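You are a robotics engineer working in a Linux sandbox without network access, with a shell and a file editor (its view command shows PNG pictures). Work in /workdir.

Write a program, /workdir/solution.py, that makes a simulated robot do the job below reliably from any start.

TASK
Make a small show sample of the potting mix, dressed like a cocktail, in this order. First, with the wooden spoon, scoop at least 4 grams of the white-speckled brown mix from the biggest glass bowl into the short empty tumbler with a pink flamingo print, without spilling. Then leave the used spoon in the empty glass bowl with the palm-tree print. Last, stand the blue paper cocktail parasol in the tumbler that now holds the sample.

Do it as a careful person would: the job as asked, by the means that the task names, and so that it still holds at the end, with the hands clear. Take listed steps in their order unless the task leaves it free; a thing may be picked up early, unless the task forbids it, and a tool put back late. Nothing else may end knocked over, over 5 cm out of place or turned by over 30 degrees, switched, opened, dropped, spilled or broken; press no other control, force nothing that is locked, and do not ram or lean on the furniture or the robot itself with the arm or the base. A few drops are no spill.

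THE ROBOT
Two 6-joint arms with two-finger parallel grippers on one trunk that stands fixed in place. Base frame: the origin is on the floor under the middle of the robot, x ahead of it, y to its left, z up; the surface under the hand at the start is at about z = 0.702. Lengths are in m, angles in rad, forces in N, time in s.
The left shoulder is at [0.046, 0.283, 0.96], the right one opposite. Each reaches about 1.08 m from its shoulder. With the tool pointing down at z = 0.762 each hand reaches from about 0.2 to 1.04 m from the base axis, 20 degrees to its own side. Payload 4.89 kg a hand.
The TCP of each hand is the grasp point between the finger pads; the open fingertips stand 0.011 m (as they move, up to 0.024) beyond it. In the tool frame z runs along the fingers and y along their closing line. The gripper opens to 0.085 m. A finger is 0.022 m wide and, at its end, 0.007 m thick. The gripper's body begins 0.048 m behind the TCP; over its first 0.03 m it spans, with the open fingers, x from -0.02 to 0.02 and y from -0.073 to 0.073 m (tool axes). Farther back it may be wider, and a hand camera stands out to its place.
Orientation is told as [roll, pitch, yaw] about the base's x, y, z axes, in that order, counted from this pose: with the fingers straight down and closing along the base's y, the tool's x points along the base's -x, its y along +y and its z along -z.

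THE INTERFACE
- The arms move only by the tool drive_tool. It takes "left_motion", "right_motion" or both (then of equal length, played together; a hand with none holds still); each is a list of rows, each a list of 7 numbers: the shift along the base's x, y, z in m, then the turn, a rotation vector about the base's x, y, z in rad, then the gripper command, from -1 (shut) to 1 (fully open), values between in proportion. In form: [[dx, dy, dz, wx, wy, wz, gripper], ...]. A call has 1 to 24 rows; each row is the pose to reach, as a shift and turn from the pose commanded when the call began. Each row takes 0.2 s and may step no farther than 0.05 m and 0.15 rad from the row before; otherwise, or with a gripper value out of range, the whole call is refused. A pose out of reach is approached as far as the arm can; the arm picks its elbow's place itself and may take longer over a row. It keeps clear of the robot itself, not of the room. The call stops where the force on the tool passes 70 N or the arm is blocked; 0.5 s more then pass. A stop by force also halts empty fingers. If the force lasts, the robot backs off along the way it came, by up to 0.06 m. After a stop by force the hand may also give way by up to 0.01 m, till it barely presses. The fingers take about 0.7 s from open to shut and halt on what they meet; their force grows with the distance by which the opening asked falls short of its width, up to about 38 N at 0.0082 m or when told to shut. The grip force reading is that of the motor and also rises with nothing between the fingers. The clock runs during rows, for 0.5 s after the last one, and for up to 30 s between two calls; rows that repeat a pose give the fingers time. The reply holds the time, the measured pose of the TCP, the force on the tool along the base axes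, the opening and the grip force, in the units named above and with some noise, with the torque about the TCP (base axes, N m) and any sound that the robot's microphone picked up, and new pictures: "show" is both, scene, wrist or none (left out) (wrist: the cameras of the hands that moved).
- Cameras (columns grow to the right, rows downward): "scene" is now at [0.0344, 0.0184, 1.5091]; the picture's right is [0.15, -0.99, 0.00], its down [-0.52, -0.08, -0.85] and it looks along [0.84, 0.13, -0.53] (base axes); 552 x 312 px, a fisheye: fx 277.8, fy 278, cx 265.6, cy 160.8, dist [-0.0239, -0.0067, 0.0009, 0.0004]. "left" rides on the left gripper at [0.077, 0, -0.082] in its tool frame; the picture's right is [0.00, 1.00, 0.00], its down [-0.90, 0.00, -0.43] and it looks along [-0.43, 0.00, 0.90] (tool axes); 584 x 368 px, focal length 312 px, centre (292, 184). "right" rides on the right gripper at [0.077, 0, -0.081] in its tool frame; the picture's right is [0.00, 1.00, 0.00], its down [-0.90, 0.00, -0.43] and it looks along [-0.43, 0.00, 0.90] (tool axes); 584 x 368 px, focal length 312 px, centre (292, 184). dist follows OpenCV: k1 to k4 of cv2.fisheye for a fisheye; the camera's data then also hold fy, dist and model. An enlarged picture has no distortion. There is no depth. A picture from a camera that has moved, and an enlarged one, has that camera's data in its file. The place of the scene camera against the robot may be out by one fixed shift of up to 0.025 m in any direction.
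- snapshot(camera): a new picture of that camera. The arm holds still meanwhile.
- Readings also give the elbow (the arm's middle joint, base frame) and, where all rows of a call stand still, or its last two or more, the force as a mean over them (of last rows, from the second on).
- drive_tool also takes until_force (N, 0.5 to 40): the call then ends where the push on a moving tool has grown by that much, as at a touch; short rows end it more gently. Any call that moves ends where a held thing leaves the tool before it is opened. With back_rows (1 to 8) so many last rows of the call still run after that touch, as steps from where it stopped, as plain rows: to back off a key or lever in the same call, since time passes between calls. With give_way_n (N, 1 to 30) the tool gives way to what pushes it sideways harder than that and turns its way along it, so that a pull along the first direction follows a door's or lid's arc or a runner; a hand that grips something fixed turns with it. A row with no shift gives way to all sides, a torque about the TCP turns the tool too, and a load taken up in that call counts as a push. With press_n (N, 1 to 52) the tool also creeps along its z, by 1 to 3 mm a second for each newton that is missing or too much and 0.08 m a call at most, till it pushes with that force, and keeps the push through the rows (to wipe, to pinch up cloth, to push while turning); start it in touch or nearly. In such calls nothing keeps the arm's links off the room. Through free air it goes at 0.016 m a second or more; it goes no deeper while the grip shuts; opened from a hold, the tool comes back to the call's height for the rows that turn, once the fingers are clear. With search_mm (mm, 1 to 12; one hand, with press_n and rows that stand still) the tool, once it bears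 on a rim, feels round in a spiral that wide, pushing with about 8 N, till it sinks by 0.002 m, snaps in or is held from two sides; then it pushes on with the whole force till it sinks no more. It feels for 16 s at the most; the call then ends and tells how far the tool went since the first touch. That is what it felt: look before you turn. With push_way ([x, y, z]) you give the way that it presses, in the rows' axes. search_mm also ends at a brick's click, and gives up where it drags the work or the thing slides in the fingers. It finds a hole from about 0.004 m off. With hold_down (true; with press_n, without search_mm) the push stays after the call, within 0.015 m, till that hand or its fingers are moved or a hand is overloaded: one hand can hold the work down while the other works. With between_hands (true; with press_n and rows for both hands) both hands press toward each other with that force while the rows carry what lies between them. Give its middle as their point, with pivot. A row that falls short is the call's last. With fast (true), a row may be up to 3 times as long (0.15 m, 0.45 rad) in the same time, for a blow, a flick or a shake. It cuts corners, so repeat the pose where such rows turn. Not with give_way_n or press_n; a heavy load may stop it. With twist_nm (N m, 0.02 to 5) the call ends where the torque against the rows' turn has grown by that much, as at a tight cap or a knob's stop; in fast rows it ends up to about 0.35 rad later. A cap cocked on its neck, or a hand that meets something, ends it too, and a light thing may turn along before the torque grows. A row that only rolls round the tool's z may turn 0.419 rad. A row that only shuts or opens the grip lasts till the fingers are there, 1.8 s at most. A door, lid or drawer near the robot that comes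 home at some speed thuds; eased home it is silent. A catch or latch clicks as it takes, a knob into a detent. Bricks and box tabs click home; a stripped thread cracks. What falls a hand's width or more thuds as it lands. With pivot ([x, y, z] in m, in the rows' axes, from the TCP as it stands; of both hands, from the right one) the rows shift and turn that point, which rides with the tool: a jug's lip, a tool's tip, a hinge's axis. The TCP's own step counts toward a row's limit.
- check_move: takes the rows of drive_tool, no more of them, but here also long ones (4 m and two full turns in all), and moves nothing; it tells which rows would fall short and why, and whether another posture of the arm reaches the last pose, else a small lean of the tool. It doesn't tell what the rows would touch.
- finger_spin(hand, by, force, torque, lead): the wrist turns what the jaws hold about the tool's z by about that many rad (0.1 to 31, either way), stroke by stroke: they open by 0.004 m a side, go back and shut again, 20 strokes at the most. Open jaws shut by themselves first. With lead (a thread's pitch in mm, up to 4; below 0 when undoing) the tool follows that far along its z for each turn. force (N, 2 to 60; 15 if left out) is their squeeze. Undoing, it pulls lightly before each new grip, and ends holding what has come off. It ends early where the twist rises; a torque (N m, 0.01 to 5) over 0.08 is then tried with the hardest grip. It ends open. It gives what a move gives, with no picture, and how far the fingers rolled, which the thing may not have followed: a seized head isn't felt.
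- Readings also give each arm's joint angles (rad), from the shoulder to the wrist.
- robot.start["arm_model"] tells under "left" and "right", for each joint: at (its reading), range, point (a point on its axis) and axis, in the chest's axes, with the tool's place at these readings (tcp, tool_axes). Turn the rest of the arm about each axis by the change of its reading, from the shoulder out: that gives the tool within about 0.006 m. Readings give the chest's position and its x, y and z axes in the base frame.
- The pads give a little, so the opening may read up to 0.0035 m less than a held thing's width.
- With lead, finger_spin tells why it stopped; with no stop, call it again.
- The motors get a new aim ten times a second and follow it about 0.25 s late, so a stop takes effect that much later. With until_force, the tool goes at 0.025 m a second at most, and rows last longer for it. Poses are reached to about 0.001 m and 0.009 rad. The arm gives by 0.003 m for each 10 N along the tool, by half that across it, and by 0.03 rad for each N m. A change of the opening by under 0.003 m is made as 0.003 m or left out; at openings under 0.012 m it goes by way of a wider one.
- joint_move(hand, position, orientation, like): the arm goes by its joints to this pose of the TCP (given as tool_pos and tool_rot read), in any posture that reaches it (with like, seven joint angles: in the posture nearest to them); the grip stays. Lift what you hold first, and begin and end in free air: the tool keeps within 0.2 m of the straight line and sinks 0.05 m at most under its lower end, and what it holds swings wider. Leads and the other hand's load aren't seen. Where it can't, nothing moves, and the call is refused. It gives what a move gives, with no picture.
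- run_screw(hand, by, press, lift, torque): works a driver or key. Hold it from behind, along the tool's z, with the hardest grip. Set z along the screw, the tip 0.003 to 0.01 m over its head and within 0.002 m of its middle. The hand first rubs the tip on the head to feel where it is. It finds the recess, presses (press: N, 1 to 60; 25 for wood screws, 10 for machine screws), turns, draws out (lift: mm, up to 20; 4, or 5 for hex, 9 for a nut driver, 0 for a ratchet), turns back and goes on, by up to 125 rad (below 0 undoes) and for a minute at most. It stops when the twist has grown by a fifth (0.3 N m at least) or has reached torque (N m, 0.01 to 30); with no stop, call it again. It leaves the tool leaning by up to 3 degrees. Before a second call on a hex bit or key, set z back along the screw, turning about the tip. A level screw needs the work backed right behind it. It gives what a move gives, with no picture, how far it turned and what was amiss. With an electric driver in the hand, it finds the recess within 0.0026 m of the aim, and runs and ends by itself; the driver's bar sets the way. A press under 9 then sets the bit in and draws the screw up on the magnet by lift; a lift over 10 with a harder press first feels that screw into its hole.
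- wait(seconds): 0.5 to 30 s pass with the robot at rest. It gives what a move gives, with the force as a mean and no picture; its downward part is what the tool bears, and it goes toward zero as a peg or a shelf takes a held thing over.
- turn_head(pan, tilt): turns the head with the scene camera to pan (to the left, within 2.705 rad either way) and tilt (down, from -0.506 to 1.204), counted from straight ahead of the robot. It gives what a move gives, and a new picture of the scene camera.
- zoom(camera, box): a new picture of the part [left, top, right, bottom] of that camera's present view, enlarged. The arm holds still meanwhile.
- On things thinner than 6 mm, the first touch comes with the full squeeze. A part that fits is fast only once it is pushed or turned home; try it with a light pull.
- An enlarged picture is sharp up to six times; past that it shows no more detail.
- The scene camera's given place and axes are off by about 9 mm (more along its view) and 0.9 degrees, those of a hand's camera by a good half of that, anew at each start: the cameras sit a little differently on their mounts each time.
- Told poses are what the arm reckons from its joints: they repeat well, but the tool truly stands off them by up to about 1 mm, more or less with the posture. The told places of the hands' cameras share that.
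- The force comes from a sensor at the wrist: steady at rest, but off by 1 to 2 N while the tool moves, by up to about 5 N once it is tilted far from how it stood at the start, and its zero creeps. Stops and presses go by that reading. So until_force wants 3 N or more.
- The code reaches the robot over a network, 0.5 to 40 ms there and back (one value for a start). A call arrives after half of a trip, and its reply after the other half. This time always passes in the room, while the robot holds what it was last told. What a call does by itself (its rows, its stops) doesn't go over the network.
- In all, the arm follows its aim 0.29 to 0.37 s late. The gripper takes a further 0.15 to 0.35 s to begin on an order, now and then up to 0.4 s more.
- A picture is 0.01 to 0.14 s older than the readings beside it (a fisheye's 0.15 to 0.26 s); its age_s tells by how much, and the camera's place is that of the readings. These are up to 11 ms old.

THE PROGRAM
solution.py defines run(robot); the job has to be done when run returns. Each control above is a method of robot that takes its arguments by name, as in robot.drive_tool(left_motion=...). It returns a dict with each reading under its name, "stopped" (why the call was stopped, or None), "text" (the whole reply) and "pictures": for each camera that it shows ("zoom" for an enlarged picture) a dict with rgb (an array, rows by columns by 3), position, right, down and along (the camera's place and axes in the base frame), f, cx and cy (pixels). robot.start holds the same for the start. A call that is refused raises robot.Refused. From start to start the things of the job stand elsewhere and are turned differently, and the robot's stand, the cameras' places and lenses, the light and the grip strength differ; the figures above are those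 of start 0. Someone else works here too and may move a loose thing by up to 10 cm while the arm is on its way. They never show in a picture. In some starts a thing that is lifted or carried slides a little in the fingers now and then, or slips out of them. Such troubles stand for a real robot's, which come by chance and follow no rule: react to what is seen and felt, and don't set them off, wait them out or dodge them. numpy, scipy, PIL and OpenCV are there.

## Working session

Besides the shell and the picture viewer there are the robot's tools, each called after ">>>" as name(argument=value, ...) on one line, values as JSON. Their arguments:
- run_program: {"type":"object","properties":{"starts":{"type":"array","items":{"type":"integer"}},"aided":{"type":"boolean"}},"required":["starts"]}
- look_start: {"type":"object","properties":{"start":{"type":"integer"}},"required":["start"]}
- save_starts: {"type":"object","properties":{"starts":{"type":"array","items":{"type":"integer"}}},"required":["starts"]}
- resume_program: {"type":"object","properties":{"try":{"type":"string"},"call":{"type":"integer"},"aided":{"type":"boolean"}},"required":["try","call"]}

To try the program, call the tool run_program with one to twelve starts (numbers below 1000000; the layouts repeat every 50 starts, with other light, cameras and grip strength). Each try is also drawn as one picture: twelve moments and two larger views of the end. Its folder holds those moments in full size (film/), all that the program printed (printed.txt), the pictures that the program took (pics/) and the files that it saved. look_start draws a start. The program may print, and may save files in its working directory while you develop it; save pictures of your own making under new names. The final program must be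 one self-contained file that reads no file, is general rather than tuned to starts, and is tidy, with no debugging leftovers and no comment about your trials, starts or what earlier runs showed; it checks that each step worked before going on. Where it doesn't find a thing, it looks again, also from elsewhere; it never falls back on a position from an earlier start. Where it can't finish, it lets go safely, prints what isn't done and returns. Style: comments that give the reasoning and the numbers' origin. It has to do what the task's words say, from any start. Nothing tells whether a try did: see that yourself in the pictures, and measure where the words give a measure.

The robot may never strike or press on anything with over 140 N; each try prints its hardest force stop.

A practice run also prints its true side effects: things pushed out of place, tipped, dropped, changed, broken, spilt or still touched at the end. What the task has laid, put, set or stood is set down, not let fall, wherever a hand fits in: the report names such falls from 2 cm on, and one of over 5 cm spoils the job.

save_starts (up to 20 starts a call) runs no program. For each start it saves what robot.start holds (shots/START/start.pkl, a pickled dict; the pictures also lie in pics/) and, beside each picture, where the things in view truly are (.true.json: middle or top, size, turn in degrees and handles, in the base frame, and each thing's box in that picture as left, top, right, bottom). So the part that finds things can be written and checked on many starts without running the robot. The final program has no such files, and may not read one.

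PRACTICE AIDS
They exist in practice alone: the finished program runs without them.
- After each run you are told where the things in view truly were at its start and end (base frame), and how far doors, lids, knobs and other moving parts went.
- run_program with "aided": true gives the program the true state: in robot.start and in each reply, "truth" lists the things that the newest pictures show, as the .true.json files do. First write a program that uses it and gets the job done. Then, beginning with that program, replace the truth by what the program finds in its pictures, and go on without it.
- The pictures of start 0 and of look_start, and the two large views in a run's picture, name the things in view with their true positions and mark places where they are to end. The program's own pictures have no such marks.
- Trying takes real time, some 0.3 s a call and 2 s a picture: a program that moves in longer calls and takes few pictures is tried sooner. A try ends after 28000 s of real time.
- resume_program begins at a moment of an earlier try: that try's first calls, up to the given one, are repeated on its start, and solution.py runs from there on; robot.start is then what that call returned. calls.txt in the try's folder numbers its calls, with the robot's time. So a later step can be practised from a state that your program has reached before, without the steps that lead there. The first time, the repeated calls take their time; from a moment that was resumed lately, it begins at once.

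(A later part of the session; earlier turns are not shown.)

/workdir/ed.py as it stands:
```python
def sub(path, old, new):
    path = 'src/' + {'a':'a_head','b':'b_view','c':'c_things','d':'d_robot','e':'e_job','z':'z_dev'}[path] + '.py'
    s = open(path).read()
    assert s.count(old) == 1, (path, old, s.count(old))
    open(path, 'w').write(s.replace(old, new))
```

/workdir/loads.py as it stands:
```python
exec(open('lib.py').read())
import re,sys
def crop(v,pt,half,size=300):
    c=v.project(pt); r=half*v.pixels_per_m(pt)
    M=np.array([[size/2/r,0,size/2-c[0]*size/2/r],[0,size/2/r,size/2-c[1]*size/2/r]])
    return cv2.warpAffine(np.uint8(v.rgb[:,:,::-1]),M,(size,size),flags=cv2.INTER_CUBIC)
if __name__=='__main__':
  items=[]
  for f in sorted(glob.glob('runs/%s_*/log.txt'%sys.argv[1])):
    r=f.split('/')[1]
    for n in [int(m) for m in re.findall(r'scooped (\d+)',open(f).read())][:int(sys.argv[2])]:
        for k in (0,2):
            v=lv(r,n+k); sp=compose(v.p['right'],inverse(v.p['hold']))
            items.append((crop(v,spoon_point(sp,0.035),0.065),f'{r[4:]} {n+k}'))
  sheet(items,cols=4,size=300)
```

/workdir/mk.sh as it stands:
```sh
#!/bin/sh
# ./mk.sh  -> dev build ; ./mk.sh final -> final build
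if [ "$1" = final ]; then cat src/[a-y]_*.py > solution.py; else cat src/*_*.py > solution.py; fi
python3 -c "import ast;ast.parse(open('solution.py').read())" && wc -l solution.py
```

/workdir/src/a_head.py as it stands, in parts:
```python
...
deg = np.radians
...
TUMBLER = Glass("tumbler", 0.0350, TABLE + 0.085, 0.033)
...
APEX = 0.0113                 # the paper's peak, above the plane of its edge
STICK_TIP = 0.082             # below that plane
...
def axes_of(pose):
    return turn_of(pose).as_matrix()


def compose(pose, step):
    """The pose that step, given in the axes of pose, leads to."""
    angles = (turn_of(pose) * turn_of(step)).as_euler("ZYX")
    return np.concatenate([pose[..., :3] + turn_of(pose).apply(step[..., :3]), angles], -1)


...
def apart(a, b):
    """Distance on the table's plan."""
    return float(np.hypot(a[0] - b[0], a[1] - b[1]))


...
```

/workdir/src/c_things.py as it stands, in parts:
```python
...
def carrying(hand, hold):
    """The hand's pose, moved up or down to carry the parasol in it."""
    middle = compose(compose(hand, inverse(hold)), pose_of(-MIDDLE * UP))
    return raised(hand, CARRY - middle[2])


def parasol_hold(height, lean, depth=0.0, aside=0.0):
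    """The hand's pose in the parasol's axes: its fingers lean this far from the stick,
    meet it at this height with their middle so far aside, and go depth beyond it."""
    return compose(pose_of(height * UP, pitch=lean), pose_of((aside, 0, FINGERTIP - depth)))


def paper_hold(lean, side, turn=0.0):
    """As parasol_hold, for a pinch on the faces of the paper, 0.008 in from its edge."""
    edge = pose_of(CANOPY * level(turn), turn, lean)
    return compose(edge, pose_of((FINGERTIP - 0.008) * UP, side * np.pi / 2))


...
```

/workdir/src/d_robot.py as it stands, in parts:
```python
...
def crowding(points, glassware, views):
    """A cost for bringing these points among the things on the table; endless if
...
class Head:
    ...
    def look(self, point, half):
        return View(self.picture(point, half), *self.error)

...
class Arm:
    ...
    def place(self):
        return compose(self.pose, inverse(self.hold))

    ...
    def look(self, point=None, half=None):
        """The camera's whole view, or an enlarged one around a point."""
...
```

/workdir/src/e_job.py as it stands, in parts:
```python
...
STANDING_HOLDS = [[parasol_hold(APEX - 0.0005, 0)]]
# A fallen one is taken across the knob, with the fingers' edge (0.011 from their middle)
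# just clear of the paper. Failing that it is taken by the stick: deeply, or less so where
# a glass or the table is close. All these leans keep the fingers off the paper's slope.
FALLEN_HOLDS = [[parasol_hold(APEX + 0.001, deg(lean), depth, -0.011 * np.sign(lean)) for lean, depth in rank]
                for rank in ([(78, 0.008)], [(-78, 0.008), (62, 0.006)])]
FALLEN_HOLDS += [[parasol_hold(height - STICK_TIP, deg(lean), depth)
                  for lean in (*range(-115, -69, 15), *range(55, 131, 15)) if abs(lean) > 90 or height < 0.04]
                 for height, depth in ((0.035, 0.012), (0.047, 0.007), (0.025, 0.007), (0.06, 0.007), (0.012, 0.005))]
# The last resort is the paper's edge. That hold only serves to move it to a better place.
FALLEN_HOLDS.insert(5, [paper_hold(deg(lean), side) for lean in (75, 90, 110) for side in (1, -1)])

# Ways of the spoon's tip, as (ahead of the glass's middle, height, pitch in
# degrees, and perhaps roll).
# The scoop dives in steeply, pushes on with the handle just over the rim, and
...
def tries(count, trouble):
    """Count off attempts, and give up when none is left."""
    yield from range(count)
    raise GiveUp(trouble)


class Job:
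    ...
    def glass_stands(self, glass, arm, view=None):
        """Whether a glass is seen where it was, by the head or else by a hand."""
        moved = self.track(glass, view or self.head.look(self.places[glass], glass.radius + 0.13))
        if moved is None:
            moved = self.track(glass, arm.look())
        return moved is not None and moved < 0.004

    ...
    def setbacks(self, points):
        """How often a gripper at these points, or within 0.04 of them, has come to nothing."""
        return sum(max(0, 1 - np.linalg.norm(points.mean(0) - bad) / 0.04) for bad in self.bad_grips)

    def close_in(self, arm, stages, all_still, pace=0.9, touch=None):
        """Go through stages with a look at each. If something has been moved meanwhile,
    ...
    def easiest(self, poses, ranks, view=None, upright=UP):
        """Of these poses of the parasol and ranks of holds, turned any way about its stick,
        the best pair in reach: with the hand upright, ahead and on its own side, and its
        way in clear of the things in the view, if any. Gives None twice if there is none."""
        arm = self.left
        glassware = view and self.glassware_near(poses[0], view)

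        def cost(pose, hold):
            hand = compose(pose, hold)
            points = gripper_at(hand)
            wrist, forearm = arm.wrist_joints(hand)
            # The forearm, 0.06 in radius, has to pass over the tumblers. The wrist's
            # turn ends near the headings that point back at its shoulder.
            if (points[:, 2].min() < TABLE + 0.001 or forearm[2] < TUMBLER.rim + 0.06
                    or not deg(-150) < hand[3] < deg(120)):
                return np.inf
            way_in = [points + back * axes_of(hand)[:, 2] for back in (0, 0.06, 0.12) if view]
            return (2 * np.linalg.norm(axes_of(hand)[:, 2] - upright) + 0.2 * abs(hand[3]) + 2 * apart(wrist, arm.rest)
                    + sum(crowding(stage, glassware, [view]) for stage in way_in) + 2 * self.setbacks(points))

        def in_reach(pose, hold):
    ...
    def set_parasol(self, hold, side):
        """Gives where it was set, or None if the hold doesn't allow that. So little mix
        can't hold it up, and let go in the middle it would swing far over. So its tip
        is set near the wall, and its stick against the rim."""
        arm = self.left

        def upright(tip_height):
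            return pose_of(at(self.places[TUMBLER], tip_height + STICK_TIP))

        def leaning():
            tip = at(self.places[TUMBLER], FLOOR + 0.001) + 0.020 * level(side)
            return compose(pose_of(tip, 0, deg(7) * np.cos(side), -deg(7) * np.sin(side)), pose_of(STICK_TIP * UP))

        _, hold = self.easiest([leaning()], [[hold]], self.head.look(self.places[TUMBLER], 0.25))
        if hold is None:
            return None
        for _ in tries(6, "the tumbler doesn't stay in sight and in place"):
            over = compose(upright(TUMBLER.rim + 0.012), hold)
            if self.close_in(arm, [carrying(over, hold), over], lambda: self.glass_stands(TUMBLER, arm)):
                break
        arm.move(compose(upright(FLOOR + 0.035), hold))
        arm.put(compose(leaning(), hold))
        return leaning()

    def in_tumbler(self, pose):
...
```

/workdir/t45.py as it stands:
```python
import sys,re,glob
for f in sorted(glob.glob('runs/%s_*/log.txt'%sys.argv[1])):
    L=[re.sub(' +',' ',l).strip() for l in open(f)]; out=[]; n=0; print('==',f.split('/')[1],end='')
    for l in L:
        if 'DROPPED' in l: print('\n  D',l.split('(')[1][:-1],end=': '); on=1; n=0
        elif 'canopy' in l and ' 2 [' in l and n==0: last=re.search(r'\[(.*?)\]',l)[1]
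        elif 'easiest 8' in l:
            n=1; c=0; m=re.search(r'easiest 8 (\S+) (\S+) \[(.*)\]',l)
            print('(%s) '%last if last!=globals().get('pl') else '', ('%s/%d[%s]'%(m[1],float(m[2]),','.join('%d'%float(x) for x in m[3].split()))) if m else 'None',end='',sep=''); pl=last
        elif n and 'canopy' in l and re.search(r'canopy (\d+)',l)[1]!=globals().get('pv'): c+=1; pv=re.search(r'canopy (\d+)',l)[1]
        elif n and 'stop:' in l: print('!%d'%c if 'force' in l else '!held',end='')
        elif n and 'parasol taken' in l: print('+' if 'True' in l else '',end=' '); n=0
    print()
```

>>> run_program(starts=[304,307,305,301,308,306,309,279,302,303], aided=true)

```text
start 304: the program ran to its end; ended at 309 s after 410 calls; force stops 0; side effects: parasol was dropped, not set down; picture: runs/084_start304/film.png
truly, at the start (base frame, m): wooden spoon middle [0.595, -0.115, 0.71], turned 88.0 degrees; big palm-print bowl middle [0.95, -0.056, 0.758], turned -90.0 degrees; flamingo tumbler middle [0.426, 0.004, 0.745], turned -168.0 degrees; medium palm-print bowl middle [0.725, -0.125, 0.742], turned -85.0 degrees; paper cocktail parasol middle [0.971, 0.169, 0.83], turned -85.0 degrees; potted climbing plant middle [0.84, -0.32, 0.815], turned -90.0 degrees; small nursery pot middle [0.645, -0.37, 0.744], turned -90.0 degrees; small flamingo bowl middle [0.76, 0.245, 0.738], turned -35.0 degrees; flour scoop middle [0.615, 0.18, 0.723], turned -86.0 degrees; plain glass tumbler middle [0.665, 0.375, 0.745], turned -20.0 degrees; small palm-print bowl middle [0.775, 0.075, 0.738], turned -70.0 degrees; palm-print tumbler middle [0.79, 0.385, 0.745], turned 0.0 degrees; potted tradescantia middle [0.959, 0.308, 0.863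], turned -90.0 degrees; tall flamingo glass middle [0.979, 0.17, 0.782], turned -90.0 degrees; kitchen scale middle [0.685, -0.575, 0.711], turned -90.0 degrees
truly, at the end (base frame, m): wooden spoon middle [0.595, -0.115, 0.71], turned 88.0 degrees; big palm-print bowl middle [0.95, -0.056, 0.758], turned -90.0 degrees; flamingo tumbler middle [0.426, 0.004, 0.745], turned -167.0 degrees; medium palm-print bowl middle [0.725, -0.125, 0.742], turned -85.0 degrees; paper cocktail parasol middle [0.403, -0.01, 0.76], turned -124.0 degrees
truly, parts that move: pull-out reading board slides from 0 (shut) to 150 (open) mm: 150 at the start, 150 to 150 on the way, 150 at the end; left table drawer slides from 0 (shut) to 300 (open) mm: 0 at the start, 0 to 0 on the way, 0 at the end
K dropped 0.00 ([0.898, 0.167, 0.72], 70) LOST miss L78 ok 12 93
K dropped -0.01 ([0.963, 0.115, 0.72], 70) L62 ok 11 55
K dropped 0.10 ([0.893, 0.167, 0.72], 70) L78 ok 9 54

start 307: the program ran to its end; ended at 320 s after 449 calls; force stops 0; side effects: none; picture: runs/084_start307/film.png
truly, at the start (base frame, m): wooden spoon middle [0.569, -0.176, 0.71], turned -88.0 degrees; big palm-print bowl middle [0.95, -0.106, 0.758], turned -90.0 degrees; flamingo tumbler middle [0.384, -0.041, 0.745], turned -170.0 degrees; medium palm-print bowl middle [0.725, -0.175, 0.742], turned -85.0 degrees; paper cocktail parasol middle [0.971, 0.119, 0.83], turned -85.0 degrees; flour scoop middle [0.615, 0.13, 0.723], turned -86.0 degrees; small nursery pot middle [0.645, -0.42, 0.744], turned -90.0 degrees; small flamingo bowl middle [0.76, 0.195, 0.738], turned -35.0 degrees; potted climbing plant middle [0.84, -0.37, 0.815], turned -90.0 degrees; small palm-print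 bowl middle [0.775, 0.025, 0.738], turned -70.0 degrees; plain glass tumbler middle [0.665, 0.325, 0.745], turned -20.0 degrees; palm-print tumbler middle [0.79, 0.335, 0.745], turned 0.0 degrees
truly, at the end (base frame, m): wooden spoon middle [0.569, -0.176, 0.71], turned -88.0 degrees; big palm-print bowl middle [0.95, -0.106, 0.758], turned -90.0 degrees; flamingo tumbler middle [0.384, -0.041, 0.745], turned -170.0 degrees; medium palm-print bowl middle [0.725, -0.175, 0.742], turned -85.0 degrees; paper cocktail parasol middle [0.358, -0.052, 0.76], turned 32.0 degrees
truly, parts that move: pull-out reading board slides from 0 (shut) to 150 (open) mm: 150 at the start, 150 to 150 on the way, 150 at the end; left table drawer slides from 0 (shut) to 300 (open) mm: 0 at the start, 0 to 0 on the way, 0 at the end
K dropped 0.00 ([0.893, 0.116, 0.72], 70) miss L78 ok 9 67
K dropped 0.05 ([0.907, 0.06, 0.72], 70) P laid L78 ok 8 92
K dropped 0.04 ([0.902, 0.11, 0.72], 70) L78 ok 11 53

start 305: the program ran to its end; ended at 399 s after 504 calls; force stops 0; side effects: parasol was dropped, not set down; picture: runs/084_start305/film.png
truly, at the start (base frame, m): wooden spoon middle [0.545, -0.115, 0.71], turned 88.0 degrees; big palm-print bowl middle [0.9, -0.056, 0.758], turned -90.0 degrees; flamingo tumbler middle [0.413, -0.037, 0.745], turned -17.0 degrees; medium palm-print bowl middle [0.675, -0.125, 0.742], turned -85.0 degrees; paper cocktail parasol middle [0.921, 0.169, 0.83], turned -85.0 degrees; small flamingo bowl middle [0.71, 0.245, 0.738], turned -35.0 degrees; flour scoop middle [0.565, 0.18, 0.723], turned -86.0 degrees; plain glass tumbler middle [0.615, 0.375, 0.745], turned -20.0 degrees; palm-print tumbler middle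 [0.74, 0.385, 0.745], turned 0.0 degrees; small palm-print bowl middle [0.725, 0.075, 0.738], turned -70.0 degrees; potted climbing plant middle [0.79, -0.32, 0.815], turned -90.0 degrees; small nursery pot middle [0.595, -0.37, 0.744], turned -90.0 degrees; potted tradescantia middle [0.909, 0.308, 0.863], turned -90.0 degrees; tall flamingo glass middle [0.929, 0.17, 0.782], turned -90.0 degrees
truly, at the end (base frame, m): wooden spoon middle [0.545, -0.115, 0.71], turned 88.0 degrees; big palm-print bowl middle [0.9, -0.056, 0.758], turned -90.0 degrees; flamingo tumbler middle [0.413, -0.037, 0.745], turned -17.0 degrees; medium palm-print bowl middle [0.675, -0.125, 0.742], turned -85.0 degrees; paper cocktail parasol middle [0.39, -0.05, 0.76], turned -5.0 degrees; small nursery pot middle [0.595, -0.37, 0.744], turned -90.0 degrees; plain glass tumbler middle [0.615, 0.375, 0.745], turned -20.0 degrees
truly, parts that move: pull-out reading board slides from 0 (shut) to 150 (open) mm: 150 at the start, 150 to 150 on the way, 150 at the end; left table drawer slides from 0 (shut) to 300 (open) mm: 0 at the start, 0 to 0 on the way, 0 at the end
K dropped 0.00 ([0.839, 0.149, 0.72], 70) miss miss P laid L78 ok 9 147
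K dropped 0.08 ([0.85, 0.147, 0.72], 70) L78 ok 13 53
K dropped 0.08 ([0.856, 0.1, 0.72], 70) P laid L78 ok 10 95

start 301: the program ran to its end; ended at 338 s after 464 calls; force stops 0; side effects: parasol was dropped, not set down; picture: runs/084_start301/film.png
truly, at the start (base frame, m): wooden spoon middle [0.545, -0.115, 0.71], turned 88.0 degrees; big palm-print bowl middle [0.9, -0.056, 0.758], turned -90.0 degrees; flamingo tumbler middle [0.391, 0.049, 0.745], turned -131.0 degrees; medium palm-print bowl middle [0.675, -0.125, 0.742], turned -85.0 degrees; paper cocktail parasol middle [0.921, 0.169, 0.83], turned -85.0 degrees; potted climbing plant middle [0.79, -0.32, 0.815], turned -90.0 degrees; small nursery pot middle [0.595, -0.37, 0.744], turned -90.0 degrees; small flamingo bowl middle [0.71, 0.245, 0.738], turned -35.0 degrees; flour scoop middle [0.565, 0.18, 0.723], turned -86.0 degrees; plain glass tumbler middle [0.615, 0.375, 0.745], turned -20.0 degrees; palm-print tumbler middle [0.74, 0.385, 0.745], turned 0.0 degrees; small palm-print bowl middle [0.725, 0.075, 0.738], turned -70.0 degrees; flamingo tumbler middle [0.979, -0.21, 0.745], turned -90.0 degrees; potted tradescantia middle [0.909, 0.308, 0.863], turned -90.0 degrees; kitchen scale middle [0.635, -0.575, 0.711], turned -90.0 degrees; tall flamingo glass middle [0.929, 0.17, 0.782], turned -90.0 degrees
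truly, at the end (base frame, m): wooden spoon middle [0.545, -0.115, 0.71], turned 88.0 degrees; big palm-print bowl middle [0.9, -0.056, 0.758], turned -90.0 degrees; flamingo tumbler middle [0.391, 0.049, 0.745], turned -131.0 degrees; medium palm-print bowl middle [0.675, -0.125, 0.742], turned -85.0 degrees; paper cocktail parasol middle [0.367, 0.036, 0.76], turned 164.0 degrees; small nursery pot middle [0.595, -0.37, 0.744], turned -90.0 degrees; plain glass tumbler middle [0.615, 0.375, 0.745], turned -20.0 degrees
truly, parts that move: pull-out reading board slides from 0 (shut) to 150 (open) mm: 150 at the start, 150 to 150 on the way, 150 at the end; left table drawer slides from 0 (shut) to 300 (open) mm: 0 at the start, 0 to 0 on the way, 0 at the end
K dropped 0.00 ([0.841, 0.165, 0.72], 70) miss L78 ok 9 66
K dropped 0.10 ([0.857, 0.126, 0.72], 70) L78 ok 9 50
K dropped -0.01 ([0.911, 0.102, 0.72], 70) miss miss P laid L78 ok 9 121

start 308: the program ran to its end; ended at 387 s after 505 calls; force stops 0; side effects: parasol was dropped, not set down; picture: runs/084_start308/film.png
truly, at the start (base frame, m): wooden spoon middle [0.505, -0.204, 0.71], turned -83.0 degrees; big palm-print bowl middle [0.9, -0.105, 0.758], turned -90.0 degrees; flamingo tumbler middle [0.387, -0.084, 0.745], turned 21.0 degrees; medium palm-print bowl middle [0.675, -0.175, 0.742], turned -85.0 degrees; paper cocktail parasol middle [0.921, 0.12, 0.83], turned -85.0 degrees; small nursery pot middle [0.595, -0.42, 0.744], turned -90.0 degrees; small flamingo bowl middle [0.71, 0.195, 0.738], turned -35.0 degrees; flour scoop middle [0.565, 0.13, 0.723], turned -86.0 degrees; potted climbing plant middle [0.79, -0.37, 0.815], turned -90.0 degrees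; small palm-print bowl middle [0.725, 0.025, 0.738], turned -70.0 degrees; plain glass tumbler middle [0.615, 0.325, 0.745], turned -20.0 degrees; palm-print tumbler middle [0.74, 0.335, 0.745], turned 0.0 degrees; potted tradescantia middle [0.909, 0.259, 0.863], turned -90.0 degrees; tall flamingo glass middle [0.929, 0.121, 0.782], turned -90.0 degrees
truly, at the end (base frame, m): wooden spoon middle [0.505, -0.204, 0.71], turned -83.0 degrees; big palm-print bowl middle [0.9, -0.105, 0.758], turned -90.0 degrees; flamingo tumbler middle [0.387, -0.084, 0.745], turned 21.0 degrees; medium palm-print bowl middle [0.675, -0.175, 0.742], turned -85.0 degrees; paper cocktail parasol middle [0.36, -0.09, 0.76], turned -119.0 degrees; small nursery pot middle [0.595, -0.42, 0.744], turned -90.0 degrees
truly, parts that move: left table drawer slides from 0 (shut) to 300 (open) mm: 0 at the start, 0 to 0 on the way, 0 at the end
K dropped 0.00 ([0.841, 0.098, 0.72], 70) miss miss P laid L78 ok 9 140
K dropped 0.10 ([0.849, 0.062, 0.72], 70) S laid L78 ok 8 90
K dropped 0.05 ([0.862, 0.082, 0.72], 70) L78 ok 11 50

start 306: the program ran to its end; ended at 262 s after 1000 calls; force stops 0; side effects: none; picture: runs/084_start306/film.png
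truly, at the start (base frame, m): wooden spoon middle [0.595, -0.065, 0.71], turned 88.0 degrees; big palm-print bowl middle [0.95, -0.006, 0.758], turned -90.0 degrees; flamingo tumbler middle [0.491, 0.088, 0.745], turned -26.0 degrees; medium palm-print bowl middle [0.725, -0.075, 0.742], turned -85.0 degrees; paper cocktail parasol middle [0.971, 0.219, 0.83], turned -85.0 degrees; flour scoop middle [0.615, 0.23, 0.723], turned -86.0 degrees; small nursery pot middle [0.645, -0.32, 0.744], turned -90.0 degrees; plain glass tumbler middle [0.665, 0.425, 0.745], turned -20.0 degrees; small flamingo bowl middle [0.76, 0.295, 0.738], turned -35.0 degrees; potted climbing plant middle [0.84, -0.27, 0.815], turned -90.0 degrees; small palm-print bowl middle [0.775, 0.125, 0.738], turned -70.0 degrees; left table drawer middle [0.505, 0.107, 0.597], slid to 0.0 (shut 0.0, open 0.3)
truly, at the end (base frame, m): wooden spoon middle [0.595, -0.065, 0.71], turned 88.0 degrees; big palm-print bowl middle [0.95, -0.006, 0.758], turned -90.0 degrees; flamingo tumbler middle [0.491, 0.088, 0.745], turned -26.0 degrees; medium palm-print bowl middle [0.725, -0.075, 0.742], turned -85.0 degrees; paper cocktail parasol middle [0.79, 0.213, 0.745], turned -73.0 degrees; small palm-print bowl middle [0.775, 0.125, 0.738], turned -70.0 degrees; flour scoop middle [0.615, 0.23, 0.723], turned -86.0 degrees; small flamingo bowl middle [0.76, 0.295, 0.738], turned -35.0 degrees; flamingo stirrer middle [0.986, 0.228, 0.809], turned -86.0 degrees; spotted paper straw middle [0.991, 0.214, 0.825], turned -86.0 degrees; tall flamingo glass middle [0.979, 0.22, 0.782], turned -90.0 degrees; plain glass tumbler middle [0.665, 0.425, 0.745], turned -20.0 degrees; left table drawer middle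 [0.505, 0.107, 0.597], slid to 0.0 (shut 0.0, open 0.3)
truly, parts that move: left table drawer slides from 0 (shut) to 300 (open) mm: 0 at the start, 0 to 0 on the way, 0 at the end
K dropped 0.00 ([0.891, 0.217, 0.72], 70) LOST LOST miss solution.py:1354: UserWarning: Gimbal lock detected. Setting third angle to zero since it is not possible to uniquely determine all angles.
  for near in (carrying(hand, hold), compose(hand, pose_of(0.11 * UP))))
miss miss miss miss miss miss miss miss miss miss miss n.py", line 952, in tries
    raise GiveUp(trouble)
<run_path>.GiveUp: the parasol doesn't come to stand in the tumbler

start 309: the program ran to its end; ended at 288 s after 396 calls; force stops 0; side effects: none; picture: runs/084_start309/film.png
truly, at the start (base frame, m): wooden spoon middle [0.545, -0.065, 0.71], turned 88.0 degrees; big palm-print bowl middle [0.9, -0.006, 0.758], turned -90.0 degrees; flamingo tumbler middle [0.4, 0.021, 0.745], turned 151.0 degrees; medium palm-print bowl middle [0.675, -0.075, 0.742], turned -85.0 degrees; paper cocktail parasol middle [0.921, 0.219, 0.83], turned -85.0 degrees; flour scoop middle [0.565, 0.23, 0.723], turned -86.0 degrees; small flamingo bowl middle [0.71, 0.295, 0.738], turned -35.0 degrees; plain glass tumbler middle [0.615, 0.425, 0.745], turned -20.0 degrees; small nursery pot middle [0.595, -0.32, 0.744], turned -90.0 degrees; small palm-print bowl middle [0.725, 0.125, 0.738], turned -70.0 degrees; palm-print tumbler middle [0.74, 0.435, 0.745], turned 0.0 degrees; potted climbing plant middle [0.79, -0.27, 0.815], turned -90.0 degrees; flamingo stirrer middle [0.938, 0.229, 0.808], turned -89.0 degrees; spotted paper straw middle [0.942, 0.215, 0.825], turned -88.0 degrees; potted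 tradescantia middle [0.909, 0.358, 0.863], turned -90.0 degrees; tall flamingo glass middle [0.929, 0.22, 0.782], turned -90.0 degrees
truly, at the end (base frame, m): wooden spoon middle [0.545, -0.065, 0.71], turned 88.0 degrees; big palm-print bowl middle [0.9, -0.006, 0.758], turned -90.0 degrees; flamingo tumbler middle [0.4, 0.021, 0.745], turned 151.0 degrees; medium palm-print bowl middle [0.675, -0.075, 0.742], turned -85.0 degrees; paper cocktail parasol middle [0.377, 0.011, 0.76], turned 130.0 degrees; plain glass tumbler middle [0.615, 0.425, 0.745], turned -20.0 degrees; small nursery pot middle [0.595, -0.32, 0.744], turned -90.0 degrees; kitchen scale tare button middle [0.549, -0.58, 0.721], slid to -0.0 (shut 0.0, open 0.002)
truly, parts that move: kitchen scale tare button slides from 0 (shut) to 2 (open) mm: -0 at the start, -0 to -0 on the way, -0 at the end; pull-out reading board slides from 0 (shut) to 150 (open) mm: 150 at the start, 150 to 150 on the way, 150 at the end; left table drawer slides from 0 (shut) to 300 (open) mm: 0 at the start, 0 to 0 on the way, 0 at the end
K dropped 0.00 ([0.86, 0.212, 0.72], 70) L78 ok 11 49
K dropped 0.10 ([0.842, 0.179, 0.72], 70) S laid L78 ok 11 88
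K dropped -0.01 ([0.894, 0.174, 0.72], 70) L62 ok 13 53

start 279: the program ran to its end; ended at 340 s after 453 calls; force stops 0; side effects: none; picture: runs/084_start279/film.png
truly, at the start (base frame, m): wooden spoon middle [0.493, -0.104, 0.71], turned 110.0 degrees; big palm-print bowl middle [0.9, -0.006, 0.758], turned -90.0 degrees; flamingo tumbler middle [0.305, 0.066, 0.745], turned -140.0 degrees; medium palm-print bowl middle [0.675, -0.075, 0.742], turned -85.0 degrees; paper cocktail parasol middle [0.921, 0.219, 0.83], turned -85.0 degrees; small flamingo bowl middle [0.71, 0.295, 0.738], turned -35.0 degrees; plain glass tumbler middle [0.615, 0.425, 0.745], turned -20.0 degrees; palm-print tumbler middle [0.74, 0.435, 0.745], turned 0.0 degrees; flamingo stirrer middle [0.938, 0.229, 0.808], turned -89.0 degrees; flour scoop middle [0.565, 0.23, 0.723], turned -86.0 degrees; small nursery pot middle [0.595, -0.32, 0.744], turned -90.0 degrees; potted tradescantia middle [0.909, 0.358, 0.863], turned -90.0 degrees; spotted paper straw middle [0.942, 0.215, 0.825], turned -88.0 degrees; small palm-print bowl middle [0.725, 0.125, 0.738], turned -70.0 degrees; potted climbing plant middle [0.79, -0.27, 0.815], turned -90.0 degrees; tall flamingo glass middle [0.929, 0.22, 0.782], turned -90.0 degrees
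truly, at the end (base frame, m): wooden spoon middle [0.493, -0.104, 0.71], turned 110.0 degrees; big palm-print bowl middle [0.9, -0.006, 0.758], turned -90.0 degrees; flamingo tumbler middle [0.305, 0.066, 0.745], turned -140.0 degrees; medium palm-print bowl middle [0.675, -0.075, 0.742], turned -85.0 degrees; paper cocktail parasol middle [0.282, 0.053, 0.76], turned 130.0 degrees; plain glass tumbler middle [0.615, 0.425, 0.745], turned -20.0 degrees; small nursery pot middle [0.595, -0.32, 0.744], turned -90.0 degrees; kitchen scale tare button middle [0.549, -0.58, 0.721], slid to -0.0 (shut 0.0, open 0.002)
truly, parts that move: pull-out reading board slides from 0 (shut) to 150 (open) mm: 150 at the start, 150 to 150 on the way, 150 at the end; left table drawer slides from 0 (shut) to 300 (open) mm: 0 at the start, 0 to 0 on the way, 0 at the end; kitchen scale tare button slides from 0 (shut) to 2 (open) mm: -0 at the start, -0 to -0 on the way, -0 at the end
K dropped 0.00 ([0.858, 0.21, 0.722], 68) L78 ok 11 51
K LOST dropped 0.09 ([0.407, 0.108, 0.72], 70) L78 ok 9 54
K dropped -0.01 ([0.866, 0.19, 0.72], 70) miss LOST S laid L78 ok 9 133

start 302: the program ran to its end; ended at 353 s after 579 calls; force stops 0; side effects: none; picture: runs/084_start302/film.png
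truly, at the start (base frame, m): wooden spoon middle [0.595, -0.165, 0.71], turned 88.0 degrees; big palm-print bowl middle [0.95, -0.106, 0.758], turned -90.0 degrees; flamingo tumbler middle [0.448, 0.01, 0.745], turned -57.0 degrees; medium palm-print bowl middle [0.725, -0.175, 0.742], turned -85.0 degrees; paper cocktail parasol middle [0.971, 0.119, 0.83], turned -85.0 degrees; small nursery pot middle [0.645, -0.42, 0.744], turned -90.0 degrees; potted climbing plant middle [0.84, -0.37, 0.815], turned -90.0 degrees; plain glass tumbler middle [0.665, 0.325, 0.745], turned -20.0 degrees; flour scoop middle [0.615, 0.13, 0.723], turned -86.0 degrees; small flamingo bowl middle [0.76, 0.195, 0.738], turned -35.0 degrees; palm-print tumbler middle [0.79, 0.335, 0.745], turned 0.0 degrees
truly, at the end (base frame, m): wooden spoon middle [0.595, -0.165, 0.71], turned 88.0 degrees; big palm-print bowl middle [0.95, -0.106, 0.758], turned -90.0 degrees; flamingo tumbler middle [0.448, 0.01, 0.745], turned -57.0 degrees; medium palm-print bowl middle [0.725, -0.175, 0.742], turned -85.0 degrees; paper cocktail parasol middle [0.835, 0.172, 0.746], turned 83.0 degrees; small palm-print bowl middle [0.775, 0.025, 0.738], turned -70.0 degrees; flour scoop middle [0.615, 0.13, 0.723], turned -86.0 degrees; small flamingo bowl middle [0.76, 0.195, 0.738], turned -35.0 degrees; flamingo stirrer middle [0.987, 0.128, 0.809], turned -90.0 degrees; spotted paper straw middle [0.991, 0.115, 0.825], turned -88.0 degrees; plain glass tumbler middle [0.665, 0.325, 0.745], turned -20.0 degrees; tall flamingo glass middle [0.979, 0.12, 0.782], turned -90.0 degrees; palm-print tumbler middle [0.79, 0.335, 0.745], turned 0.0 degrees; potted tradescantia middle [0.959, 0.26, 0.863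], turned -92.0 degrees; left table drawer middle [0.505, 0.007, 0.597], slid to 0.0 (shut 0.0, open 0.3)
truly, parts that move: pull-out reading board slides from 0 (shut) to 150 (open) mm: 150 at the start, 150 to 150 on the way, 150 at the end; left table drawer slides from 0 (shut) to 300 (open) mm: 0 at the start, 0 to 0 on the way, 0 at the end
K dropped 0.00 ([0.895, 0.103, 0.72], 70) L78 ok 8 55
K dropped 0.14 ([0.858, 0.185, 0.745], 148) S laid L78 ok 8 96
K dropped 0.14 ([0.835, 0.172, 0.746], 150) miss miss miss miss miss miss miss miss miss miss miss miss miss miss n.py", line 952, in tries
    raise GiveUp(trouble)
<run_path>.GiveUp: the parasol doesn't come to stand in the tumbler

start 303: the program ran to its end; ended at 468 s after 601 calls; force stops 0; side effects: none; picture: runs/084_start303/film.png
truly, at the start (base frame, m): wooden spoon middle [0.421, -0.089, 0.71], turned 93.0 degrees; big palm-print bowl middle [0.85, -0.106, 0.758], turned -90.0 degrees; flamingo tumbler middle [0.283, -0.039, 0.745], turned -2.0 degrees; medium palm-print bowl middle [0.625, -0.175, 0.742], turned -85.0 degrees; paper cocktail parasol middle [0.871, 0.119, 0.83], turned -85.0 degrees; small flamingo bowl middle [0.66, 0.195, 0.738], turned -35.0 degrees; potted climbing plant middle [0.74, -0.37, 0.815], turned -90.0 degrees; flamingo stirrer middle [0.888, 0.129, 0.808], turned -89.0 degrees; spotted paper straw middle [0.892, 0.115, 0.825], turned -88.0 degrees; palm-print tumbler middle [0.69, 0.335, 0.745], turned 0.0 degrees; potted tradescantia middle [0.859, 0.259, 0.863], turned -90.0 degrees; small palm-print bowl middle [0.675, 0.025, 0.738], turned -70.0 degrees; plain glass tumbler middle [0.565, 0.325, 0.745], turned -20.0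 degrees; tall flamingo glass middle [0.879, 0.12, 0.782], turned -90.0 degrees; flour scoop middle [0.515, 0.13, 0.723], turned -86.0 degrees; small nursery pot middle [0.545, -0.42, 0.744], turned -90.0 degrees
truly, at the end (base frame, m): wooden spoon middle [0.421, -0.089, 0.71], turned 93.0 degrees; big palm-print bowl middle [0.85, -0.106, 0.758], turned -90.0 degrees; flamingo tumbler middle [0.283, -0.039, 0.745], turned -2.0 degrees; medium palm-print bowl middle [0.625, -0.175, 0.742], turned -85.0 degrees; paper cocktail parasol middle [0.261, -0.052, 0.76], turned 176.0 degrees; small nursery pot middle [0.545, -0.42, 0.744], turned -90.0 degrees; plain glass tumbler middle [0.565, 0.325, 0.745], turned -20.0 degrees
truly, parts that move: pull-out reading board slides from 0 (shut) to 150 (open) mm: 150 at the start, 150 to 150 on the way, 150 at the end; left table drawer slides from 0 (shut) to 300 (open) mm: 0 at the start, 0 to 0 on the way, 0 at the end
K dropped 0.00 ([0.781, 0.113, 0.72], 70) P laid L78 ok 10 99
K dropped 0.06 ([0.814, 0.063, 0.72], 70) LOST L78 ok 9 76
LOST K dropped 0.14 ([0.769, 0.119, 0.72], 70) miss miss miss P laid L78 ok 12 164
```

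```bash
cd /workdir && python3 t45.py 084 | cut -c1-420; grep -n "DROPPED\|easiest\|canopy" runs/084_start302/log.txt | tail -40 | cut -c1-200 | head -24
```

```text
== 084_start279
  D [0.858, 0.21, 0.722], 68: (828 210 732) 26/78[5,10,-4]+ 
  D [0.407, 0.108, 0.72], 70: (388 132 730) 26/78[-49,8,-2]+ 
  D [0.866, 0.19, 0.72], 70: (835 192 731) 26/78[2,8,-14]!1 30/62[6,-6,-14]!held-43/70[14,-1,0]+ (423 267 731) 26/78[0,8,5]+ 
== 084_start301
  D [0.841, 0.165, 0.72], 70: (814 163 730) 26/78[-3,9,-6]!1 26/78[-4,8,-2]+ 
  D [0.857, 0.126, 0.72], 70: (837 104 729) 26/78[36,7,-11]+ 
  D [0.911, 0.102, 0.72], 70: (897 74 728) 0/0[-32,-14,-21]!0 (897 74 729) 0/0[-18,-42,-28]!0 (896 73 729) 4/0[-26,-28,-8]+ (437 239 728) 26/78[98,9,-5]+ 
== 084_start302
  D [0.895, 0.103, 0.72], 70: (866 94 729) 26/78[15,9,-9]+ 
  D [0.858, 0.185, 0.745], 148: (848 168 717) -55/50[69,-19,4]!3+ (414 197 729) 26/78[49,9,2]+ 
  D [0.835, 0.172, 0.746], 150: (837 154 715) None (840 155 712) None (837 154 715) None (838 154 715) None (837 154 715) None None None (838 154 715) None None (838 154 714) None None None None None 
== 084_start303
  D [0.781, 0.113, 0.72], 70: (753 115 729) 4/0[88,0,5]+ (395 157 728) 26/78[-93,9,0]+ 
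  D [0.814, 0.063, 0.72], 70: (788 51 731) 26/78[27,8,-10]!held26/78[25,7,-6]+ 
  D [0.769, 0.119, 0.72], 70: (771 150 730) 26/78[-90,9,-12]!1 (771 150 729) 4/0[-7,-11,6] (772 150 729) 26/78[-92,9,-3]!2 (772 150 730) 4/0[0,7,6]+ (393 158 730) 26/78[-91,9,2]+ 
== 084_start304
  D [0.898, 0.167, 0.72], 70: (867 171 731) 26/78[-4,9,-2]!held26/78[-2,9,-6]!1 (868 170 730) 26/78[-3,9,-1]+ 
  D [0.963, 0.115, 0.72], 70: (935 129 732) 30/62[-33,-7,14]+ 
  D [0.893, 0.167, 0.72], 70: (863 163 731) 26/78[11,8,-1]+ 
== 084_start305
  D [0.839, 0.149, 0.72], 70: (811 144 730) -43/70[14,-1,0]!2 (810 144 730) 4/0[-72,-9,-3]!3 (811 144 729) 4/0[-81,18,-4]+ (429 167 729) 26/78[97,8,-6]+ 
  D [0.85, 0.147, 0.72], 70: (820 146 730) 26/78[9,7,-12]+ 
  D [0.856, 0.1, 0.72], 70: (829 92 728) 4/0[-71,6,-2]+ (423 167 730) 26/78[92,7,-3]+ 
== 084_start306
  D [0.891, 0.217, 0.72], 70: (865 220 733) 26/78[-2,8,0]!held26/78[0,8,-1]!heldNone (809 210 721) None (810 211 720) None (810 210 720) -5/0[-45,-4,-32]!0 (808 210 721) -5/0[-49,-2,-30]!0 (810 211 720) None (808 210 722) -5/0[-48,-3,-29]!0 (809 210 721) -5/0[-48,-2,-31]!0 (810 210 720) -5/0[-45,-3,-33]!0 (809 210 721) -5/0[-48,-2,-31]!0 -5/0[-48,-3,-30]!0 (810 211 720) None 
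== 084_start307
  D [0.893, 0.116, 0.72], 70: (864 119 732) 26/78[-1,8,-5]!1 (863 119 732) 26/78[-2,8,-3]+ 
  D [0.907, 0.06, 0.72], 70: (881 51 731) 4/0[-67,-8,-2]+ (417 160 730) 26/78[85,8,-1]+ 
  D [0.902, 0.11, 0.72], 70: (872 110 732) 26/78[4,8,-4]+ 
== 084_start308
  D [0.841, 0.098, 0.72], 70: (813 93 729) 4/0[-67,-23,-6]!3 (812 92 730) -43/70[13,-1,0]!2 4/0[-76,0,-3]+ (419 118 730) 26/78[91,8,-4]+ 
  D [0.849, 0.062, 0.72], 70: (831 38 730) -43/70[51,-1,-3]+ (423 117 729) 26/78[-1,8,3]+ 
  D [0.862, 0.082, 0.72], 70: (833 78 730) 26/78[11,8,-16]+ 
== 084_start309
  D [0.86, 0.212, 0.72], 70: (833 216 732) 26/78[-5,7,-1]+ 
  D [0.842, 0.179, 0.72], 70: (817 175 729) -43/70[11,-1,-3]!3+ (425 224 728) 26/78[-1,7,3]+ 
  D [0.894, 0.174, 0.72], 70: (872 190 732) 30/62[-32,-8,3]+ 
75:217.8   canopy 59 2 [421  -8 790] 9.0 8 miss 0.3 [2 0 2]
77:229.4   canopy 65 2 [420  -8 790] 9.4 8 miss 0.2 [2 0 2]
78:229.4   easiest 1 35 0.0 [ 0.  -5.7  7.5]
79:232.9   canopy 66 1 [419  -7 795] 9.4 8 miss 0.2 [ 2 -1 -2]
80:232.9   canopy 66 1 [419  -7 795] 9.4 8 miss 0.2 [ 2 -1 -2]
81:234.1   canopy 67 1 [420  -7 794] 9.4 8 miss 0.3 [ 2 -1 -1]
82:234.1   canopy 67 2 [420  -7 793] 8.2 8 miss 0.1 [1 1 0]
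83:235.3   canopy 68 1 [420  -6 792] 8.2 8 miss 0.1 [1 0 1]
84:235.3   canopy 68 3 [420  -7 792] 8.2 8 miss 0.2 [1 0 0]
85:239.1   canopy 69 1 [421  -7 792] 8.2 8 miss 0.1 [0 0 1]
89:256.9 DROPPED 0.13779650790515263 ([0.835, 0.172, 0.746], 150)
90:262.6   canopy 74 2 [837 154 715] 152.1 150 miss 0.7 [ 1  0 -3]
91:262.6   easiest 8 None
93:269.3   canopy 77 2 [840 155 712] 152.2 150 miss 0.6 [ 0 -2 -6]
94:269.3   easiest 8 None
96:275.9   canopy 80 2 [837 154 715] 151.5 150 miss 0.4 [ 0 -1 -3]
97:275.9   easiest 8 None
99:282.6   canopy 83 2 [838 154 715] 151.8 150 miss 0.5 [ 1  1 -4]
100:282.6   easiest 8 None
102:289.4   canopy 86 2 [837 154 715] 152.1 150 miss 0.4 [ 1 -1 -3]
103:289.4   easiest 8 None
105:296.2   canopy 89 2 [837 154 715] 151.8 150 miss 0.4 [ 1  1 -3]
106:296.2   easiest 8 None
108:302.9   canopy 92 2 [837 154 715] 151.4 150 miss 0.5 [ 0 -1 -3]
```

```bash
cd /workdir && python3 t43.py 084_start302 74; ls view | head
```

```text
[0.837 0.154 0.715 1.571 0.483 3.079] 0.0006640599203185907
[('big bowl', array([ 0.95 , -0.106,  0.815])), ('empty bowl', array([ 0.725, -0.175,  0.783])), ('tumbler', array([0.448, 0.01 , 0.787])), ('small bowl', array([0.773, 0.023, 0.775])), ('small bowl', array([0.758, 0.191, 0.775]))]
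inf 2 [ 180.  -65. -180.] [-86.  37.   4.] [1.   1.12 0.3  1.21  inf 0.   0.  ]
inf 2 [ 180.  -65. -180.] [-89.  37.   7.] [1.   1.06 0.31 1.18  inf 0.13 0.  ]
inf 2 [ 180.  -65. -180.] [-91.  38.  10.] [1.   1.01 0.32 1.15  inf 0.29 0.  ]
inf 2 [ 180.  -65. -180.] [-94.  38.  13.] [1.   0.97 0.33 1.12  inf 0.41 0.  ]
inf 2 [ 180.  -65. -180.] [-96.  39.  16.] [1.   0.95 0.34 1.09  inf 0.53 0.  ]
inf 2 [ 180.  -65. -180.] [-99.  39.  19.] [1.   0.95 0.35 1.06  inf 0.64 0.  ]
inf 2 [ 180.  -65. -180.] [-102.   40.   21.] [1.   0.96 0.35 1.02  inf 0.74 0.  ]
2.21248197555542
a.png
b.png
cases.pkl
holdq.pkl
holds.pkl
o1.txt
o2.txt
o_bluish_0.032_0.013.txt
o_fix_0.0323_0.013.txt
o_mid_0.0323_0.013.txt
```

View /workdir/view/a.png

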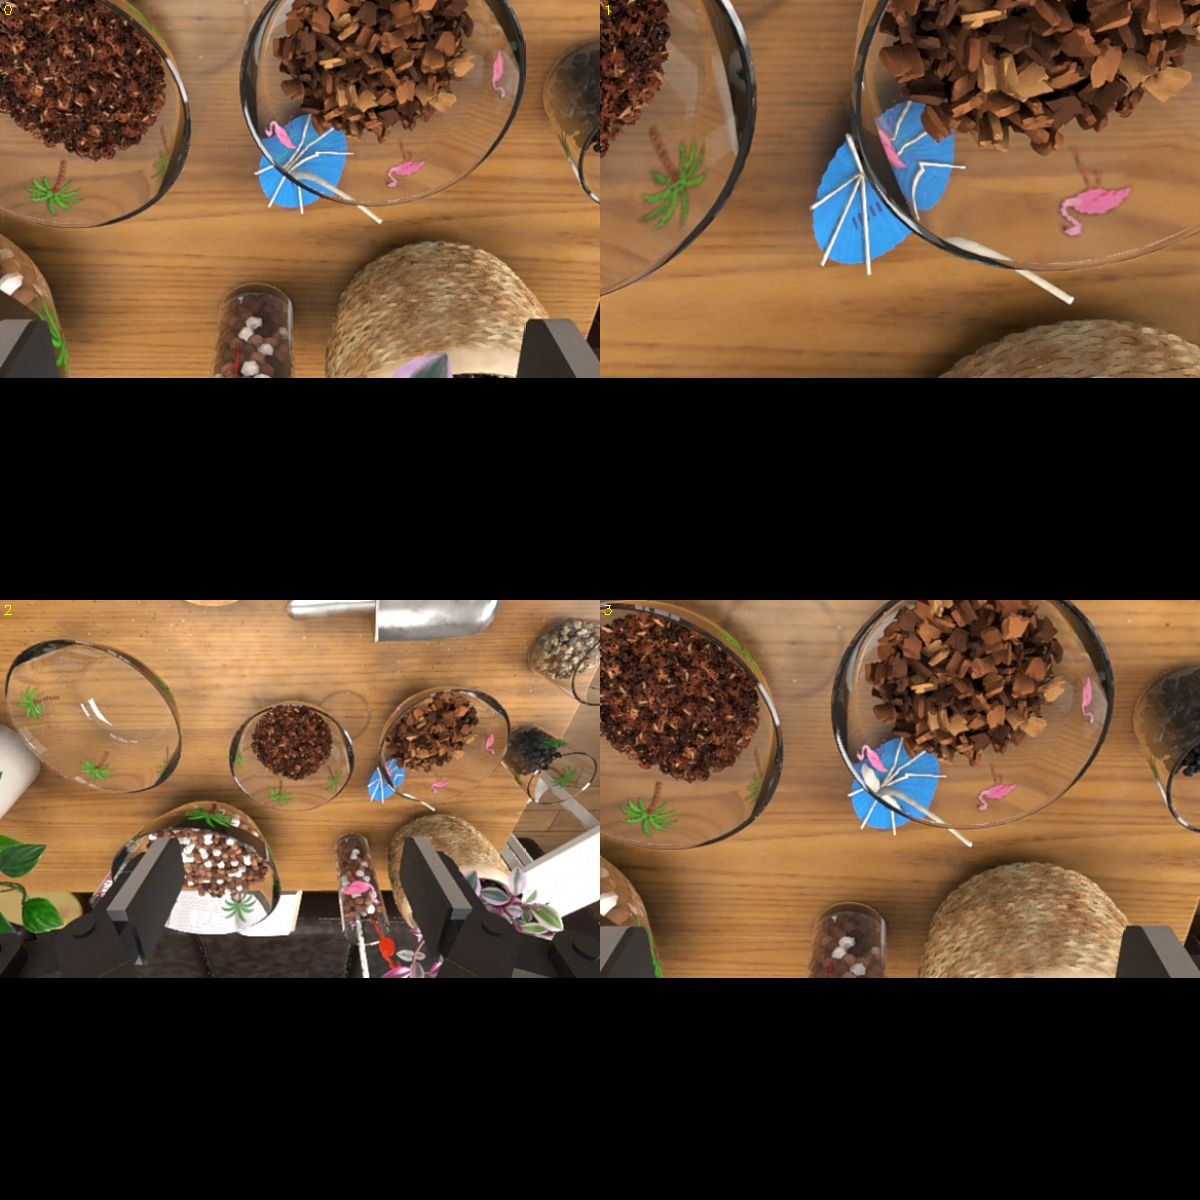

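```bash
cd /workdir && grep -n "" runs/083_start306/log.txt | tail -32 | cut -c1-170; tail -8 runs/083_start306/calls.txt | cut -c1-200
```

```text
84:207.8    * MOVED paper cocktail parasol [  4  -7 -10] tilt 70 stand_parasol>lay_parasol
85:219.7   canopy 51 2 [400 248 729] 68.8 70 miss 0.2 [-4 -2  0]
86:219.7   easiest 8 26 78.0 [-95.3   9.3   1.6]
87:231.1   canopy 53 1 [399 245 732] 68.8 70 miss 0.2 [-2  1  1]
88:231.1   canopy 53 1 [399 245 732] 68.8 70 miss 0.2 [-2  1  1]
89:233.9   canopy 54 1 [399 246 731] 68.8 70 miss 0.2 [-2  0  1]
90:233.9   canopy 54 2 [399 246 732] 69.3 70 miss 0.2 [-2  1  1]
91:236.3   canopy 55 1 [399 237 711] 69.3 70 miss 4.1 [ -6 -14  17]
92:239.8    * MOVED paper cocktail parasol [ 2 -4  1] tilt 70 stand_parasol>take_parasol
93:239.8   canopy 56 1 [451 139 587] 69.3 70 miss 2.3 [-83 -84 145]
94:242.4 parasol taken True 0.0032 [ 0  0 -2]
95:242.4   easiest 1 26 78.0 [ 65.8  73.  -20. ]
96:Traceback (most recent call last):
97:  File "solution.py", line 1619, in run
98:    j.stand_parasol(); print('ok', state()[1], int(DEV['t'] - t0))
99:    ~~~~~~~~~~~~~~~^^
100:  File "solution.py", line 1471, in stand_parasol
101:    set_at = self.set_parasol(hold, BARE_SIDES[settings % 3])
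102:  File "solution.py", line 1548, in g
103:    r = f(*a, **k); after(r, *a, **k); return r
104:  File "solution.py", line 1452, in set_parasol
105:    if self.close_in(arm, [carrying(over, hold), over], lambda: self.glass_stands(TUMBLER, arm)):
106:       ~~~~~~~~~~~~~^^^^^^^^^^^^^^^^^^^^^^^^^^^^^^^^^^^^^^^^^^^^^^^^^^^^^^^^^^^^^^^^^^^^^^^^^^^^
107:  File "solution.py", line 1086, in close_in
108:    if not (go(stage, pace=pace, touch=touch) and all_still()):
109:            ~~^^^^^^^^^^^^^^^^^^^^^^^^^^^^^^^
110:  File "solution.py", line 813, in travel
111:    return self.move(*way, pace=pace, touch=touch)
112:           ~~~~~~~~~^^^^^^^^^^^^^^^^^^^^^^^^^^^^^^
113:  File "solution.py", line 784, in move
114:    raise OutOfReach(f"a place is out of the {self.side} arm's reach")
115:<run_path>.OutOfReach: a place is out of the left arm's reach
281 242.4 s drive_tool
282 242.4 s zoom
283 242.7 s check_move
284 242.7 s check_move
285 242.7 s check_move
286 242.8 s check_move
287 242.8 s check_move
288 242.8 s check_move
```

```bash
cd /workdir && python3 - <<'E'
from ed import sub
sub('e', """        _, hold = self.easiest([leaning()], [[hold]], self.head.look(self.places[TUMBLER], 0.25))
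        if hold is None:
            return None
        for _ in tries(6, "the tumbler doesn't stay in sight and in place"):
            over = compose(upright(TUMBLER.rim + 0.012), hold)
            if self.close_in(arm, [carrying(over, hold), over], lambda: self.glass_stands(TUMBLER, arm)):
                break
""", """        for _ in tries(6, "the tumbler doesn't stay in sight and in place"):
            _, hold = self.easiest([leaning()], [[hold]], self.head.look(self.places[TUMBLER], 0.25))
            if hold is None:
                return None
            stages = carrying(compose(leaning(), hold), hold), compose(upright(TUMBLER.rim + 0.012), hold)
            if self.close_in(arm, stages, lambda: self.glass_stands(TUMBLER, arm)):
                break
""")
s=open('src/e_job.py').read()
a=s.index("# A fallen one is taken across the knob"); b=s.index("# Ways of the spoon's tip")
s=s[:a]+'''# A fallen one is taken across the knob, with the fingers' edge (0.011 from their middle)
# just clear of the paper. Failing that it is taken by the stick: deeply, or less so where
# a glass or the table is close. All these leans keep the fingers off the paper's slope.
FALLEN_HOLDS = [[parasol_hold(APEX + 0.001, deg(lean), depth, -0.011 * np.sign(lean)) for lean, depth in rank]
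                for rank in ([(78, 0.008)], [(-78, 0.008), (62, 0.006)])]
FALLEN_HOLDS += [[parasol_hold(height - STICK_TIP, deg(lean), depth)
                  for lean in (*range(-115, -69, 15), *range(55, 131, 15)) if abs(lean) > 90 or height < 0.04]
                 for height, depth in ((0.035, 0.012), (0.047, 0.007), (0.025, 0.007), (0.06, 0.007), (0.012, 0.005))]
# Hemmed in by tall things, it may offer only its paper's edge. That pinch comes late in
# the ranks, since it swings the stick round and serves only to move it to a better place.
FALLEN_HOLDS.insert(5, [paper_hold(deg(lean), side) for lean in (75, 92, 110) for side in (1, -1)])

'''+s[b:]
open('src/e_job.py','w').write(s)
sub('e', """            return (2 * np.linalg.norm(axes_of(hand)[:, 2] - upright) + 0.2 * abs(hand[3]) + 2 * apart(wrist, arm.rest)
                    + sum(crowding(stage, glassware, [view]) for stage in way_in) + 2 * self.setbacks(points))
""", """            strain = np.linalg.norm(axes_of(hand)[:, 2] - upright) + 0.1 * abs(hand[3]) + apart(wrist, arm.rest)
            return 2 * (strain + self.setbacks(points)) + sum(crowding(p, glassware, [view]) for p in way_in)
""")
sub('e', """        the best pair in reach: with the hand upright, ahead and on its own side, and its
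        way in clear of the things in the view, if any. Gives None twice if there is none.\"\"\"""",
"""        the best pair in reach: with the hand near upright, ahead and on its own side, and its
        way in clear of the things in the view, if any. Gives None twice if there is none.\"\"\"""")
E
awk 'length>115{print FILENAME": "FNR": "length}' src/[a-y]*.py; ./mk.sh; cp -r src src_bak12
```

```text
src/e_job.py: 26: 118
src/e_job.py: 237: 116
src/e_job.py: 338: 116
1590 solution.py
```

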